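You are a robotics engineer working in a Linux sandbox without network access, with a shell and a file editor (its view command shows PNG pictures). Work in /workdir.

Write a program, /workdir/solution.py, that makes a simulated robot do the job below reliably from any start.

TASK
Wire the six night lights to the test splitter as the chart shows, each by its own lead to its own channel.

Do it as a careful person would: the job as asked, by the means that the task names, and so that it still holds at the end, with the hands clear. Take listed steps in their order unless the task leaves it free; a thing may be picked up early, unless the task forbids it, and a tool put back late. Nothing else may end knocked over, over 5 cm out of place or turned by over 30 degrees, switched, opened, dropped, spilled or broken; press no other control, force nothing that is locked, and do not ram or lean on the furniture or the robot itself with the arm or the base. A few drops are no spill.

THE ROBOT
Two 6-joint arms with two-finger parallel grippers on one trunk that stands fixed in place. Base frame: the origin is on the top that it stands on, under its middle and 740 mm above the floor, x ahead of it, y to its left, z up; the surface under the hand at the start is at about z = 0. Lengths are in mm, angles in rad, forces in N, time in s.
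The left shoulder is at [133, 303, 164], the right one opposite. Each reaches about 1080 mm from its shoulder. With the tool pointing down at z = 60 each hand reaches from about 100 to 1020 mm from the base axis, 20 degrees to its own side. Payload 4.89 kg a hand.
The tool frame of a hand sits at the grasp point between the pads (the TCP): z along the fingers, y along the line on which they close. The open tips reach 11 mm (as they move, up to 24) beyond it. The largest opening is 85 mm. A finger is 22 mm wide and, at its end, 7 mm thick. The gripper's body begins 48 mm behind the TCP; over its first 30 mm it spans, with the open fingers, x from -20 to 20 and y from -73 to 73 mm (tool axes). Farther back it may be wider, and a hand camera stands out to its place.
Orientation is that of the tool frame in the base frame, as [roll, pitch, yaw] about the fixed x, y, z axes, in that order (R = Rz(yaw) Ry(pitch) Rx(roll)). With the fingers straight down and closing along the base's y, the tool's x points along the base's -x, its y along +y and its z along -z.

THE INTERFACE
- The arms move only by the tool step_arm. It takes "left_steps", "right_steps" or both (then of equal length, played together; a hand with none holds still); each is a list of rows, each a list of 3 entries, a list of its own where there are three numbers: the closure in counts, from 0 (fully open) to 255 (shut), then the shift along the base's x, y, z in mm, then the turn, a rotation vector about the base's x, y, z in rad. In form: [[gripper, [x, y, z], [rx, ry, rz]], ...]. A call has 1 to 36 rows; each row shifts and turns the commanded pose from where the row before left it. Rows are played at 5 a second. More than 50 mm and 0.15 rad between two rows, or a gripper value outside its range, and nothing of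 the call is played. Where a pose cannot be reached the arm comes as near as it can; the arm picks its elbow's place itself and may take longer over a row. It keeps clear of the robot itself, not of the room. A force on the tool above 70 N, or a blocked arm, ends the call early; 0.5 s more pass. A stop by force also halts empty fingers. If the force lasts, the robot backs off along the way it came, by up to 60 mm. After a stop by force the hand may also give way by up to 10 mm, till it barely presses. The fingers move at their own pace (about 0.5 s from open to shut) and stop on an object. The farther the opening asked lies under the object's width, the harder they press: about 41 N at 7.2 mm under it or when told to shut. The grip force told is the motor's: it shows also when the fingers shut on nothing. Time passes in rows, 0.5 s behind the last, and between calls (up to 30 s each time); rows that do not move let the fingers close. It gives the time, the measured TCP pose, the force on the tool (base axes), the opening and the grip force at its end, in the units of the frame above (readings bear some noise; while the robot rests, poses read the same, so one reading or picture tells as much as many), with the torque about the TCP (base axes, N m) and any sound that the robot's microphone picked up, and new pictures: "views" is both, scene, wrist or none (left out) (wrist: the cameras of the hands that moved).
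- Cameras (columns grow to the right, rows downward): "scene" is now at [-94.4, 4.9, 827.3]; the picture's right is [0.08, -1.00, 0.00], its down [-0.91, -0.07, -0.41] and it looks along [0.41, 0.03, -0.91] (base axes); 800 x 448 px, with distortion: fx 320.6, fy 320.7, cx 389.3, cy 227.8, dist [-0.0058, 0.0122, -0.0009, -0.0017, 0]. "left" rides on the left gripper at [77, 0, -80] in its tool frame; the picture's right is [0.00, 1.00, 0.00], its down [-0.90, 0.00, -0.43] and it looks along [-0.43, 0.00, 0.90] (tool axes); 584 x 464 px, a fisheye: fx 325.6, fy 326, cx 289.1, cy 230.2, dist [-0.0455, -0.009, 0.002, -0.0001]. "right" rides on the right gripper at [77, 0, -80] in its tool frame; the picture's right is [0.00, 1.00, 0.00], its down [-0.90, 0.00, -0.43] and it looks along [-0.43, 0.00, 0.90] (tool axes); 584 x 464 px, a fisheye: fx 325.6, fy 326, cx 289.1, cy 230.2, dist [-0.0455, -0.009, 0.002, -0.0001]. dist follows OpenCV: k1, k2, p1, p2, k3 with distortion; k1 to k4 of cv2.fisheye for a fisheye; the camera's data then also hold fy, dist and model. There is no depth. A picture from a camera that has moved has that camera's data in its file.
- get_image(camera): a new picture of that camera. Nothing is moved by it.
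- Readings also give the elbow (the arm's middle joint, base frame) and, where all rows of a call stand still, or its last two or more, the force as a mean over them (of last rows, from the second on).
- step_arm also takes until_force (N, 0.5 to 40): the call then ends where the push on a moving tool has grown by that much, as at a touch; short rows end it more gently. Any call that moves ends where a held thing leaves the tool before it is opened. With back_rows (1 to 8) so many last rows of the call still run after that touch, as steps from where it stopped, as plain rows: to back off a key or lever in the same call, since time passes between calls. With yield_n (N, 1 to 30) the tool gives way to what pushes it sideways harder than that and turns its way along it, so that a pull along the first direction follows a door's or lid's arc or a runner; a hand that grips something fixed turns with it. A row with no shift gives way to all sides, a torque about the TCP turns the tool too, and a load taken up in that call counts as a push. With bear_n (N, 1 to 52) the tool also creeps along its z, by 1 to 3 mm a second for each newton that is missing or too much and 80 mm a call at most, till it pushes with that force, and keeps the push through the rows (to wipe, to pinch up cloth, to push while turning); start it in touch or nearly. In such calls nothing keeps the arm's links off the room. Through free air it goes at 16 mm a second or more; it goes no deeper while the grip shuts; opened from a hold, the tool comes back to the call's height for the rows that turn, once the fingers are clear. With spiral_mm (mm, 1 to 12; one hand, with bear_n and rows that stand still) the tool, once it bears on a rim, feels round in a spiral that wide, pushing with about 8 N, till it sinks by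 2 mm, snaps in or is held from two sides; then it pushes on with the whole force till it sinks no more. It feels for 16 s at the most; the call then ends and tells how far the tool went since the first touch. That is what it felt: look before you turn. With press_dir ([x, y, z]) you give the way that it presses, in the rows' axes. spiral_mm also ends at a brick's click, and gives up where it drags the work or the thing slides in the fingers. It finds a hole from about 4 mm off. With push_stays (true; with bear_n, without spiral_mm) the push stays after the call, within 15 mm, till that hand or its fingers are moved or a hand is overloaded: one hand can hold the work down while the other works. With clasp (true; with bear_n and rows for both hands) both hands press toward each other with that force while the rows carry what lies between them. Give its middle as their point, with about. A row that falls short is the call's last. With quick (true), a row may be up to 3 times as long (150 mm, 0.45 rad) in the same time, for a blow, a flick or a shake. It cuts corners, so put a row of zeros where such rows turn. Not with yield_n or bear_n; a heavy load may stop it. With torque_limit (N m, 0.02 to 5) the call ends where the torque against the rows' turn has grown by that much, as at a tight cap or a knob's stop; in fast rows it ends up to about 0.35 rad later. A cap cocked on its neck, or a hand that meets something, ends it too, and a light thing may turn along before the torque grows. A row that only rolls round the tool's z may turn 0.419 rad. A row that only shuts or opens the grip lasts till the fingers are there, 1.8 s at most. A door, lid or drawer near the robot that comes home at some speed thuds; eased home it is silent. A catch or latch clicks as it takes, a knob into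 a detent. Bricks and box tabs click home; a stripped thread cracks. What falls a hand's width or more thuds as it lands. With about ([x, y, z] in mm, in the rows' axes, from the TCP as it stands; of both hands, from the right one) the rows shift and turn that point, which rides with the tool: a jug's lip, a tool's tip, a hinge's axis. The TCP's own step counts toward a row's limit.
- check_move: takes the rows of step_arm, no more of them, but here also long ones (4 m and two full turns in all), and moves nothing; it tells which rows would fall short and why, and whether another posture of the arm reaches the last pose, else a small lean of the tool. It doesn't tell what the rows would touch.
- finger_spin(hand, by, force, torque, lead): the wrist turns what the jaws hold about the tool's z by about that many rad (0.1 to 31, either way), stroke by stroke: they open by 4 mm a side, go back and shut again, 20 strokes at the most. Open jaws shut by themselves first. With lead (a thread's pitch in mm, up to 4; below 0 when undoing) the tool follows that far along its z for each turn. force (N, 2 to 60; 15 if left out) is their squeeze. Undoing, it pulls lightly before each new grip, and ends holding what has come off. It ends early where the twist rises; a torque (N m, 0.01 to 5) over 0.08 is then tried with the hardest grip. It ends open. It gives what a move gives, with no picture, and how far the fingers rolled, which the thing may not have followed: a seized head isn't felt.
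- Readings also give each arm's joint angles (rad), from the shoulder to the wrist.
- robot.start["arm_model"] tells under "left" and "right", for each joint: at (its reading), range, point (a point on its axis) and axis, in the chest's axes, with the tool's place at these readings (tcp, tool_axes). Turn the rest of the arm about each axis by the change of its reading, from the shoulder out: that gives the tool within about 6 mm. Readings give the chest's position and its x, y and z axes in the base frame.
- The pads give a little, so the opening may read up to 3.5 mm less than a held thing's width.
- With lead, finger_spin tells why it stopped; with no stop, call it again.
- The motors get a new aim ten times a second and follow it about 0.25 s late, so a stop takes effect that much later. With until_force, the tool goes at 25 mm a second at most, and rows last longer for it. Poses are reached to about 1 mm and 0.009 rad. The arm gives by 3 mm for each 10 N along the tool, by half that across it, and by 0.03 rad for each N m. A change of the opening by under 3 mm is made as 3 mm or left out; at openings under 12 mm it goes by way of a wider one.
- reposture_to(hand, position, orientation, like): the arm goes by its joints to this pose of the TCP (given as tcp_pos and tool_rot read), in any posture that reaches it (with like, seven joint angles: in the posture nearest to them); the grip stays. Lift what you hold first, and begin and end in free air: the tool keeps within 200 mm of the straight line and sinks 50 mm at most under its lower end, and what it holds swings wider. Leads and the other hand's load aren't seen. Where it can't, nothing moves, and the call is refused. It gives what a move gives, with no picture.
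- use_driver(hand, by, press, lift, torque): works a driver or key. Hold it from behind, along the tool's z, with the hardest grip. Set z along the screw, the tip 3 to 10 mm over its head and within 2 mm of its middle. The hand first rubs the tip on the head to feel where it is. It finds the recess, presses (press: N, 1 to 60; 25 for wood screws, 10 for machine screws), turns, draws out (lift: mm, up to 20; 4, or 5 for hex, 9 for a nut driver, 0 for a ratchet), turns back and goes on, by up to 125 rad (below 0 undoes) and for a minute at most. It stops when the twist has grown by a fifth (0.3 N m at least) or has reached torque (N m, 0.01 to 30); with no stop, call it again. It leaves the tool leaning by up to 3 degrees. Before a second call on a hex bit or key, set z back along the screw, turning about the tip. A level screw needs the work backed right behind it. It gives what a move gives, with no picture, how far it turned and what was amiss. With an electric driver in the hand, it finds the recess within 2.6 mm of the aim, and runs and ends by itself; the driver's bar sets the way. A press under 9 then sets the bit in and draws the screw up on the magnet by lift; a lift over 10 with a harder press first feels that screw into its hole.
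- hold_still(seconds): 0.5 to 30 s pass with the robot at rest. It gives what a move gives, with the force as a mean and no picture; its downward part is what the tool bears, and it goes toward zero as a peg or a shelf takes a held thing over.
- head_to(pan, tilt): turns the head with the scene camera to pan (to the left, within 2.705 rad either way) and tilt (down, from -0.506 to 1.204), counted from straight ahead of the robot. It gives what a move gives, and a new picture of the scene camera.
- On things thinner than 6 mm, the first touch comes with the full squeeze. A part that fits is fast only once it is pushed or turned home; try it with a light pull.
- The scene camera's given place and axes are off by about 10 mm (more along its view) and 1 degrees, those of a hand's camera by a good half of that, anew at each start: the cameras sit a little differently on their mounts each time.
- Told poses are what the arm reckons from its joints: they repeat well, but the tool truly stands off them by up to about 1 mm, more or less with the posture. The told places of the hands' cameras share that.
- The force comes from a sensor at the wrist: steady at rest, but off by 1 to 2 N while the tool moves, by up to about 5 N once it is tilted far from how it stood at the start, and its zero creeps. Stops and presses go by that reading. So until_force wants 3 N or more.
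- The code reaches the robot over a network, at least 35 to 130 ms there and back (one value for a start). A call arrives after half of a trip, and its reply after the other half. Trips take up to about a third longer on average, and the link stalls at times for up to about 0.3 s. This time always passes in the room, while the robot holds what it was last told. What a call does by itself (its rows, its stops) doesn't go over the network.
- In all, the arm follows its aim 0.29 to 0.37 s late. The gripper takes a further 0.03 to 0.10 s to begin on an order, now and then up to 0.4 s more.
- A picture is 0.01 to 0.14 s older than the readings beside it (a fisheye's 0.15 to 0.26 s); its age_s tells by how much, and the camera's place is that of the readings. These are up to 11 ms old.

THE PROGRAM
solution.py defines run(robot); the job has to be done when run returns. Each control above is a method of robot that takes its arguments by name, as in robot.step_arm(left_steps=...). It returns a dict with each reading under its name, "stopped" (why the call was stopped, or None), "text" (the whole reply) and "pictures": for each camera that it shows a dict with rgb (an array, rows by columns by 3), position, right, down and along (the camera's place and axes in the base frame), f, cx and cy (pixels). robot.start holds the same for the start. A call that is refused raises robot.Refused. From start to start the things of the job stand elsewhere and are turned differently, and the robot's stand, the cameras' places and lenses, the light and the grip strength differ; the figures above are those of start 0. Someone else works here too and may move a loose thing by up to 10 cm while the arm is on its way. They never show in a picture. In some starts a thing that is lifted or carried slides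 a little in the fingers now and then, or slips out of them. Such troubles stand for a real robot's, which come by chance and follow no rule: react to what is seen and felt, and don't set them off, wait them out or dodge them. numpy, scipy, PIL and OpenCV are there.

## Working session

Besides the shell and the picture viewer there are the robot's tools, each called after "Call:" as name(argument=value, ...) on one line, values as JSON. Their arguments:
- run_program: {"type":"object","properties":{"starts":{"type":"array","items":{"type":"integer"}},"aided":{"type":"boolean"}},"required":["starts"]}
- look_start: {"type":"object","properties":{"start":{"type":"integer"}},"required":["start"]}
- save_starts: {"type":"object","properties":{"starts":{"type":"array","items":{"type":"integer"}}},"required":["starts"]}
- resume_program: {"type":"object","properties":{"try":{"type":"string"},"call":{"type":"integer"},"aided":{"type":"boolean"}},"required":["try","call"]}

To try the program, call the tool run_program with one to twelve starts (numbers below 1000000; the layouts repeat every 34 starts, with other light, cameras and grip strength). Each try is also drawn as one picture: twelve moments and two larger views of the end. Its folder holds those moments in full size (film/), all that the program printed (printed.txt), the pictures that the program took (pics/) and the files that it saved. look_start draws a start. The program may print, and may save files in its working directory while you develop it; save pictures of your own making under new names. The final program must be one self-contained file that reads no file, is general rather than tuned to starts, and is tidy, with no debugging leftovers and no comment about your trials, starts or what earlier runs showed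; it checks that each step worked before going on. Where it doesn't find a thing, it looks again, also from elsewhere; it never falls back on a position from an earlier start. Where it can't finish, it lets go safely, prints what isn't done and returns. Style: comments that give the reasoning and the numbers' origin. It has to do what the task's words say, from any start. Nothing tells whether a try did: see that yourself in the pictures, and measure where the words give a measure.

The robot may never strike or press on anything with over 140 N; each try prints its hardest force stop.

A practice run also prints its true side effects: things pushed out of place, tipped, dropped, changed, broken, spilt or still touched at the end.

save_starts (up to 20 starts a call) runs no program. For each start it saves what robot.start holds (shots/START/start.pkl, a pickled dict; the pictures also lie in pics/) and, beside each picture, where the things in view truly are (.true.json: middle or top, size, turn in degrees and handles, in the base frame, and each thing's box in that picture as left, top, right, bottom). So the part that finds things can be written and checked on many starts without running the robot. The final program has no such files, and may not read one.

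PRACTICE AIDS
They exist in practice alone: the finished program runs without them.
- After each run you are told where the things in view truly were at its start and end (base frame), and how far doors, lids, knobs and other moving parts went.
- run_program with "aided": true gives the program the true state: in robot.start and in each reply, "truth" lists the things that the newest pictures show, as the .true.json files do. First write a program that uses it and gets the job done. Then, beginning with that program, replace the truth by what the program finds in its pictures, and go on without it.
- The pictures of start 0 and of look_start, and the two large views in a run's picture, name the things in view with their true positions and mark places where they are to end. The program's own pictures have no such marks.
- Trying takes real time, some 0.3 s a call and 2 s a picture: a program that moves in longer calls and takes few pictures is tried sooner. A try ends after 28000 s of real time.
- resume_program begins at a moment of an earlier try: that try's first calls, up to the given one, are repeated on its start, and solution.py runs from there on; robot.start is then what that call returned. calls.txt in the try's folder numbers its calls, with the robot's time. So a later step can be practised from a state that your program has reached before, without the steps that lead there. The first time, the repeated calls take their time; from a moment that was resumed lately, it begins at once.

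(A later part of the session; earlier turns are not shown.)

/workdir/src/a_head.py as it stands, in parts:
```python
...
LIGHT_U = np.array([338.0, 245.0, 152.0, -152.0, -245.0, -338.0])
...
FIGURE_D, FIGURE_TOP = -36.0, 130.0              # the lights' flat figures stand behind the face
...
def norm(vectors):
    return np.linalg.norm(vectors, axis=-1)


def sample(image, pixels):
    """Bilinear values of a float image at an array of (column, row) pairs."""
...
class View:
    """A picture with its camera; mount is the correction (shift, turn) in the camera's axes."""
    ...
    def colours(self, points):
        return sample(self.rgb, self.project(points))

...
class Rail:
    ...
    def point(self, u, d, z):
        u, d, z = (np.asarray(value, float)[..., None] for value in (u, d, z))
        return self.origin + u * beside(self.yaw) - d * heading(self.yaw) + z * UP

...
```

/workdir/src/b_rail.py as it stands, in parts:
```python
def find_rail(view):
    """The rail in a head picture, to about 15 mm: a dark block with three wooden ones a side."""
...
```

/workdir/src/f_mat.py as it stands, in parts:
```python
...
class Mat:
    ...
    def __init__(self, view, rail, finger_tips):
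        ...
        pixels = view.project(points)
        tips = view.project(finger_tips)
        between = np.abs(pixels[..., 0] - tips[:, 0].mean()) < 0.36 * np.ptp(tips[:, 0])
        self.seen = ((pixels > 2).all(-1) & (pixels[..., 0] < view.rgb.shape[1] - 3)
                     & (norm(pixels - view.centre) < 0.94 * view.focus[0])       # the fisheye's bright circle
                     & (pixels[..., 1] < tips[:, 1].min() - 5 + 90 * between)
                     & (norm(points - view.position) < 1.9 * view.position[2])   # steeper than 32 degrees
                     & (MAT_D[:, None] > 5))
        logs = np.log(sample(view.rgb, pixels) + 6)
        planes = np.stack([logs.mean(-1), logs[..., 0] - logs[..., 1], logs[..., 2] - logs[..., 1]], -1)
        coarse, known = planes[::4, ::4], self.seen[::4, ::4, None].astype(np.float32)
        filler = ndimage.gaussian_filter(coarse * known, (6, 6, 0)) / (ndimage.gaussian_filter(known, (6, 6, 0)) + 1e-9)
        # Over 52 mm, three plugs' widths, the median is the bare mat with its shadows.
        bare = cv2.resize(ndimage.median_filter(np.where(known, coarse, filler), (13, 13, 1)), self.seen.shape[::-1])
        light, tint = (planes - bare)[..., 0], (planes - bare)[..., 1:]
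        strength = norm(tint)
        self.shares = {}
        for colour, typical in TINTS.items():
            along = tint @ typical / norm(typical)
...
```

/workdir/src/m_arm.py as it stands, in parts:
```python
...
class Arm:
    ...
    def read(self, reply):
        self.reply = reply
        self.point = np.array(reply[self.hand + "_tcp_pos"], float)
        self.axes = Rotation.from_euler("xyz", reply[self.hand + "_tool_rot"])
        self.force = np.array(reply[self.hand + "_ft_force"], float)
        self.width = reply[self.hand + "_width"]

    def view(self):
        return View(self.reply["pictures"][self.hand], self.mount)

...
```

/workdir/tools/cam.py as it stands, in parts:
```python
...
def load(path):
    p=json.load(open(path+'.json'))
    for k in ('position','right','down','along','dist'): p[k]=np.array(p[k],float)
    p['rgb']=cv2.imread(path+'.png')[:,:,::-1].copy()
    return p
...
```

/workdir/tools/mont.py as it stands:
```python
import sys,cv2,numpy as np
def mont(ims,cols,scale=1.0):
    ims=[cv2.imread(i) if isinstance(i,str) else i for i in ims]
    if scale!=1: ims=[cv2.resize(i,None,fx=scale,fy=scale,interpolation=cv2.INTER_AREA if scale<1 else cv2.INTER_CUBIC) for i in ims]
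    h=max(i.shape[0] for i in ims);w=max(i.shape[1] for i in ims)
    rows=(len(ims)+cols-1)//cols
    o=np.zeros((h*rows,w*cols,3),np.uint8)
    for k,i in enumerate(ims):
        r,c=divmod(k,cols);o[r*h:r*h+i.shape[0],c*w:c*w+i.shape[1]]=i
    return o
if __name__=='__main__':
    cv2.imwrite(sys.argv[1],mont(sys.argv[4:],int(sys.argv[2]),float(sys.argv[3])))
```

View /workdir/v/a.png

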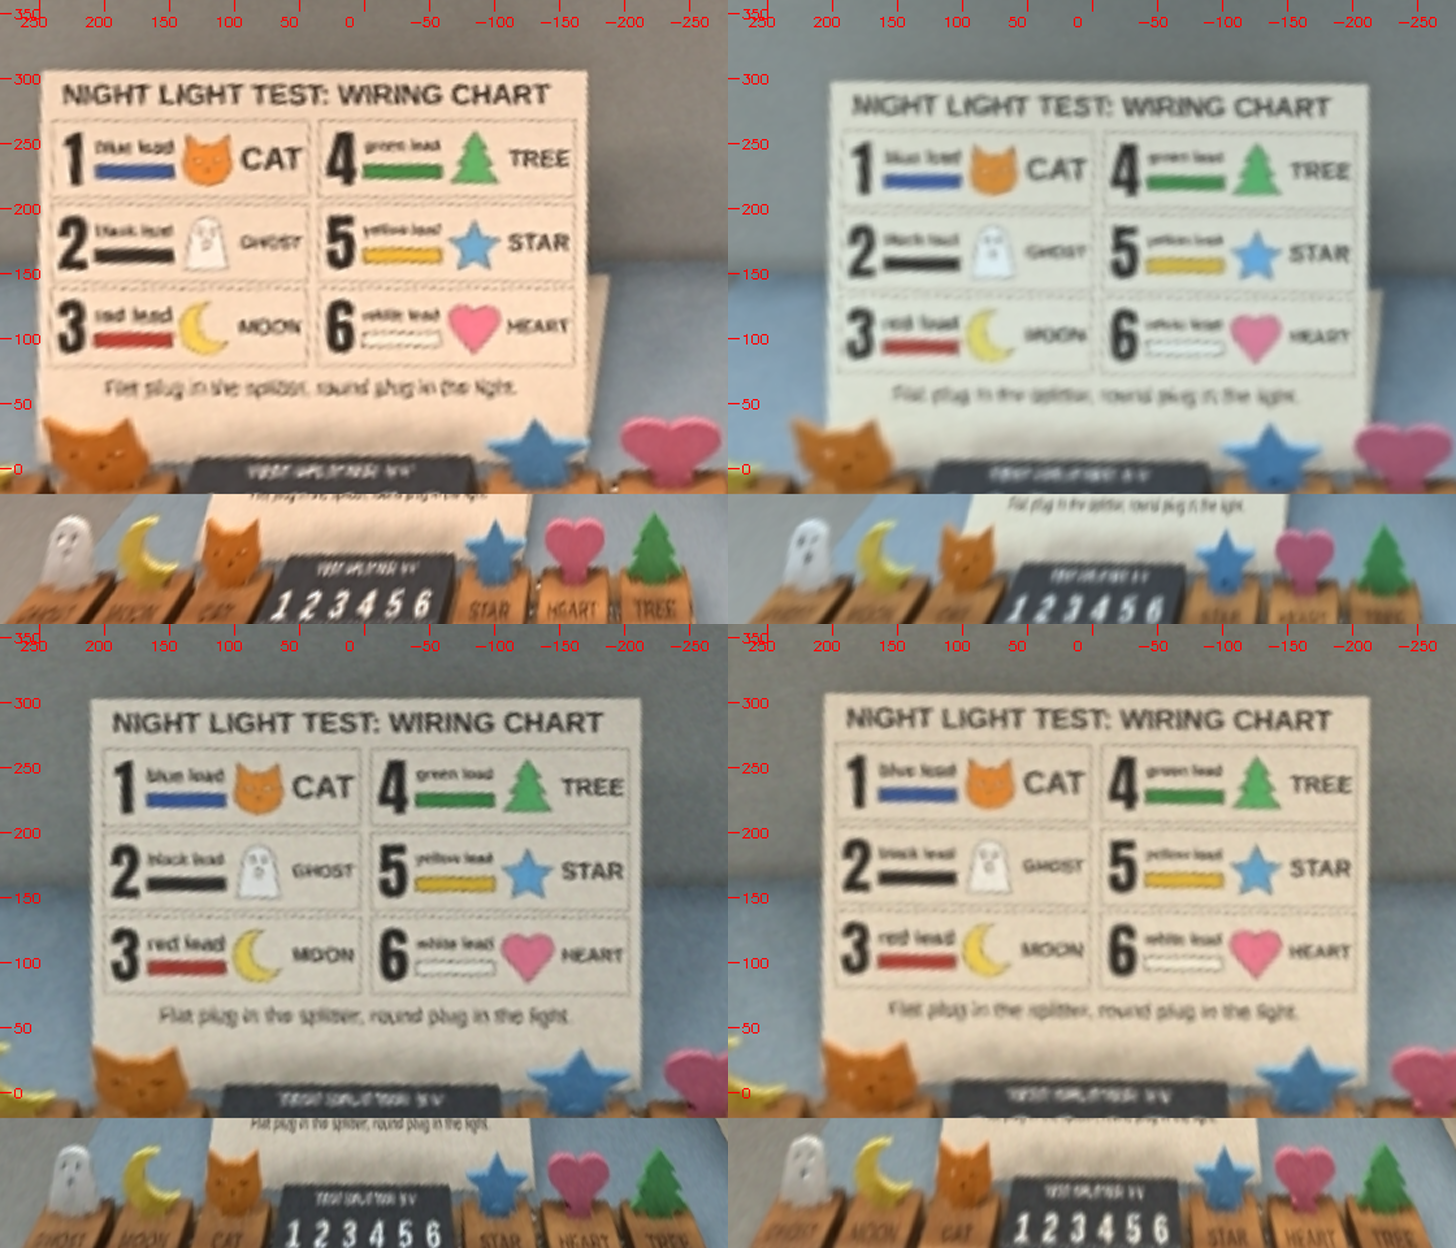

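```bash
cd /workdir; cat > src/e_chart.py <<'EOF'
CHART_D, CHART_LEAN = -90.0, np.radians(30)      # the chart's foot behind the rail's face, and its slope
# Its six cells (u, up the sheet): channels 1 to 3 down the left, 4 to 6 down the right.
CHART_CELLS = np.array([[u, w] for u in (137.0, -70.0) for w in (224.5, 160.0, 95.5)])
SWATCH_SIZE, ICON_SIZE, ICON_OFFSET = np.array([50, 6]), np.array([32, 32]), np.array([-55.5, 8.0])
# The printed swatches against the paper: log of brightness, of red / green and of blue / green.
SWATCHES = {"red": (-0.9, 1.0, 0.0), "yellow": (-0.4, 0.15, -1.0), "green": (-0.9, -0.7, -0.55),
            "blue": (-0.8, -0.45, 0.6), "black": (-1.5, 0.0, 0.05), "white": (0.0, 0.0, 0.05)}


def log_colour(rgb):
    """Log of brightness, of red / green and of blue / green; light and shade move only the first."""
    logs = np.log(rgb + 6)
    return np.stack([logs.mean(-1), logs[..., 0] - logs[..., 1], logs[..., 2] - logs[..., 1]], -1)


def read_chart(view, rail):
    """{lead's colour: (channel's socket, light's socket)} from a head picture, or None.

    A swatch names the lead.  An icon has the colour of the figure on its light.
    """
    u, w = np.meshgrid(np.arange(-280.0, 280.0), np.arange(20.0, 340.0))
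    sheet = log_colour(view.colours(rail.point(u, CHART_D - w * np.sin(CHART_LEAN), w * np.cos(CHART_LEAN))))
    middle = sheet[60:260, 130:430].reshape(-1, 3)
    sheet -= np.median(middle[middle[:, 0] > np.median(middle[:, 0])], axis=0)
    swatches, icons = (cv2.blur(sheet, tuple(size)) for size in (SWATCH_SIZE, ICON_SIZE))
    places = CHART_CELLS - [u[0, 0], w[0, 0]] + np.mgrid[-70:71, -40:41].reshape(2, -1).T[:, None]
    ink = norm(sample(swatches, places)).sum(1) + norm(sample(icons, places + ICON_OFFSET)[..., 1:]).sum(1)
    places = places[ink.argmax()]
    unlike = norm(sample(swatches, places)[:, None] - np.array(list(SWATCHES.values())))
    channels, leads = linear_sum_assignment(unlike)

    tints = sample(icons, places + ICON_OFFSET)[:, 1:]
    grid_u, grid_z = np.mgrid[-25:26, 65:115].reshape(2, -1)
    figures = log_colour(view.colours(rail.point(LIGHT_U[:, None] + grid_u, FIGURE_D, grid_z)))[..., 1:]
    figures -= np.median(middle[middle[:, 0] > np.median(middle[:, 0])], axis=0)[1:]
    # The share of a figure's box in an icon's hue.  The white icon has none and takes the light that is left.
    along = np.einsum("lpc,ic->ilp", figures, tints / norm(tints)[:, None])
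    alike = np.mean((along > 0.5) & (along > 0.95 * norm(figures)), axis=-1) * (norm(tints) > 0.15)[:, None]
    lights = linear_sum_assignment(-alike)[1]
    if unlike[channels, leads].max() > 0.7 or np.sort(alike[channels, lights])[1] < 0.1:
        return None
    return {list(SWATCHES)[lead]: (int(channel), 6 + int(light)) for channel, lead, light in zip(channels, leads, lights)}


EOF
python3 - <<'EOF'
s=open('/workdir/src/e_chart.py').read()
s=s.replace("""    sheet -= np.median(middle[middle[:, 0] > np.median(middle[:, 0])], axis=0)
""","""    paper = np.median(middle[middle[:, 0] > np.median(middle[:, 0])], axis=0)
    sheet -= paper
""").replace("""    figures = log_colour(view.colours(rail.point(LIGHT_U[:, None] + grid_u, FIGURE_D, grid_z)))[..., 1:]
    figures -= np.median(middle[middle[:, 0] > np.median(middle[:, 0])], axis=0)[1:]
""","""    figures = (log_colour(view.colours(rail.point(LIGHT_U[:, None] + grid_u, FIGURE_D, grid_z))) - paper)[..., 1:]
""")
open('/workdir/src/e_chart.py','w').write(s)
s=open('/workdir/src/f_mat.py').read()
s=s.replace('''        logs = np.log(sample(view.rgb, pixels) + 6)
        planes = np.stack([logs.mean(-1), logs[..., 0] - logs[..., 1], logs[..., 2] - logs[..., 1]], -1)
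''','''        planes = log_colour(sample(view.rgb, pixels))
''')
open('/workdir/src/f_mat.py','w').write(s)
EOF
cat > /tmp/f.py <<'EOF'
exec(open('/workdir/tools/lib.py').read())
exec(open('/workdir/src/e_chart.py').read().replace("    if unlike[ch","    print(unlike[channels,leads],alike[channels,lights],np.sort(alike,1)[:,-2],norm(tints).min(),end=' ')\n    if unlike[ch"))
F=[f'runs/008_start{s}/pics/005_scene' for s in (2,5,7,13,16,26)]+[f'shots/{s}/pics/000_scene' for s in (1,4,9,12,17,19,22,29,32)]
for f in F:
    v=View(load(f));r=read_chart(v,find_rail(v)[1]);print(r=={'blue':(0,8),'black':(1,6),'red':(2,7),'green':(3,11),'yellow':(4,9),'white':(5,10)} or r)
EOF
python3 /tmp/f.py
```

```text
[0.13 0.15 0.2  0.11 0.17 0.08] [1.   0.   0.41 0.76 0.61 0.77] [0.01 0.   0.01 0.   0.   0.  ] 0.053790394 True
[0.17 0.15 0.23 0.16 0.23 0.05] [0.96 0.   0.39 0.75 0.55 0.77] [0.06 0.   0.   0.   0.   0.  ] 0.06433363 True
[0.27 0.37 0.48 0.3  0.36 0.05] [0.8  0.   0.37 0.63 0.44 0.82] [0. 0. 0. 0. 0. 0.] 0.055348236 True
[0.3  0.31 0.37 0.25 0.36 0.05] [0.98 0.   0.42 0.66 0.52 0.7 ] [0.01 0.   0.02 0.   0.   0.  ] 0.046297025 True
[0.09 0.15 0.2  0.1  0.13 0.07] [0.94 0.   0.41 0.71 0.55 0.87] [0.   0.   0.02 0.   0.   0.  ] 0.051486637 True
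[0.16 0.21 0.31 0.2  0.24 0.07] [0.99 0.   0.56 0.74 0.59 0.82] [0.06 0.   0.02 0.   0.   0.  ] 0.050048593 True
[0.21 0.21 0.23 0.21 0.33 0.08] [0.97 0.   0.   0.76 0.58 0.8 ] [0. 0. 0. 0. 0. 0.] 0.052714843 None
[0.46 0.59 0.63 0.85 0.75 0.09] [0.   0.   0.   0.64 0.4  0.8 ] [0. 0. 0. 0. 0. 0.] 0.04041886 None
[0.32 0.43 0.42 0.61 0.53 0.05] [0.88 0.   0.   0.65 0.48 0.85] [0. 0. 0. 0. 0. 0.] 0.06667003 None
[0.19 0.13 0.36 0.15 0.22 0.1 ] [0.74 0.   0.32 0.64 0.48 0.79] [0. 0. 0. 0. 0. 0.] 0.05106474 True
[0.18 0.23 0.39 0.55 0.44 0.08] [0.57 0.   0.   0.68 0.57 0.71] [0.02 0.   0.   0.   0.   0.  ] 0.045427028 None
[0.27 0.21 0.28 0.21 0.31 0.05] [0.92 0.   0.41 0.69 0.57 0.73] [0.01 0.   0.01 0.   0.   0.  ] 0.0450589 True
[0.14 0.16 0.21 0.31 0.34 0.1 ] [0.68 0.   0.   0.73 0.54 0.78] [0. 0. 0. 0. 0. 0.] 0.051483355 None
[0.31 0.23 0.4  0.29 0.4  0.04] [0.79 0.   0.06 0.72 0.47 0.73] [0. 0. 0. 0. 0. 0.] 0.049693868 None
[0.34 0.35 0.23 0.2  0.24 0.05] [0.97 0.   0.   0.78 0.43 0.8 ] [0.02 0.   0.   0.   0.   0.  ] 0.06391192 None
```

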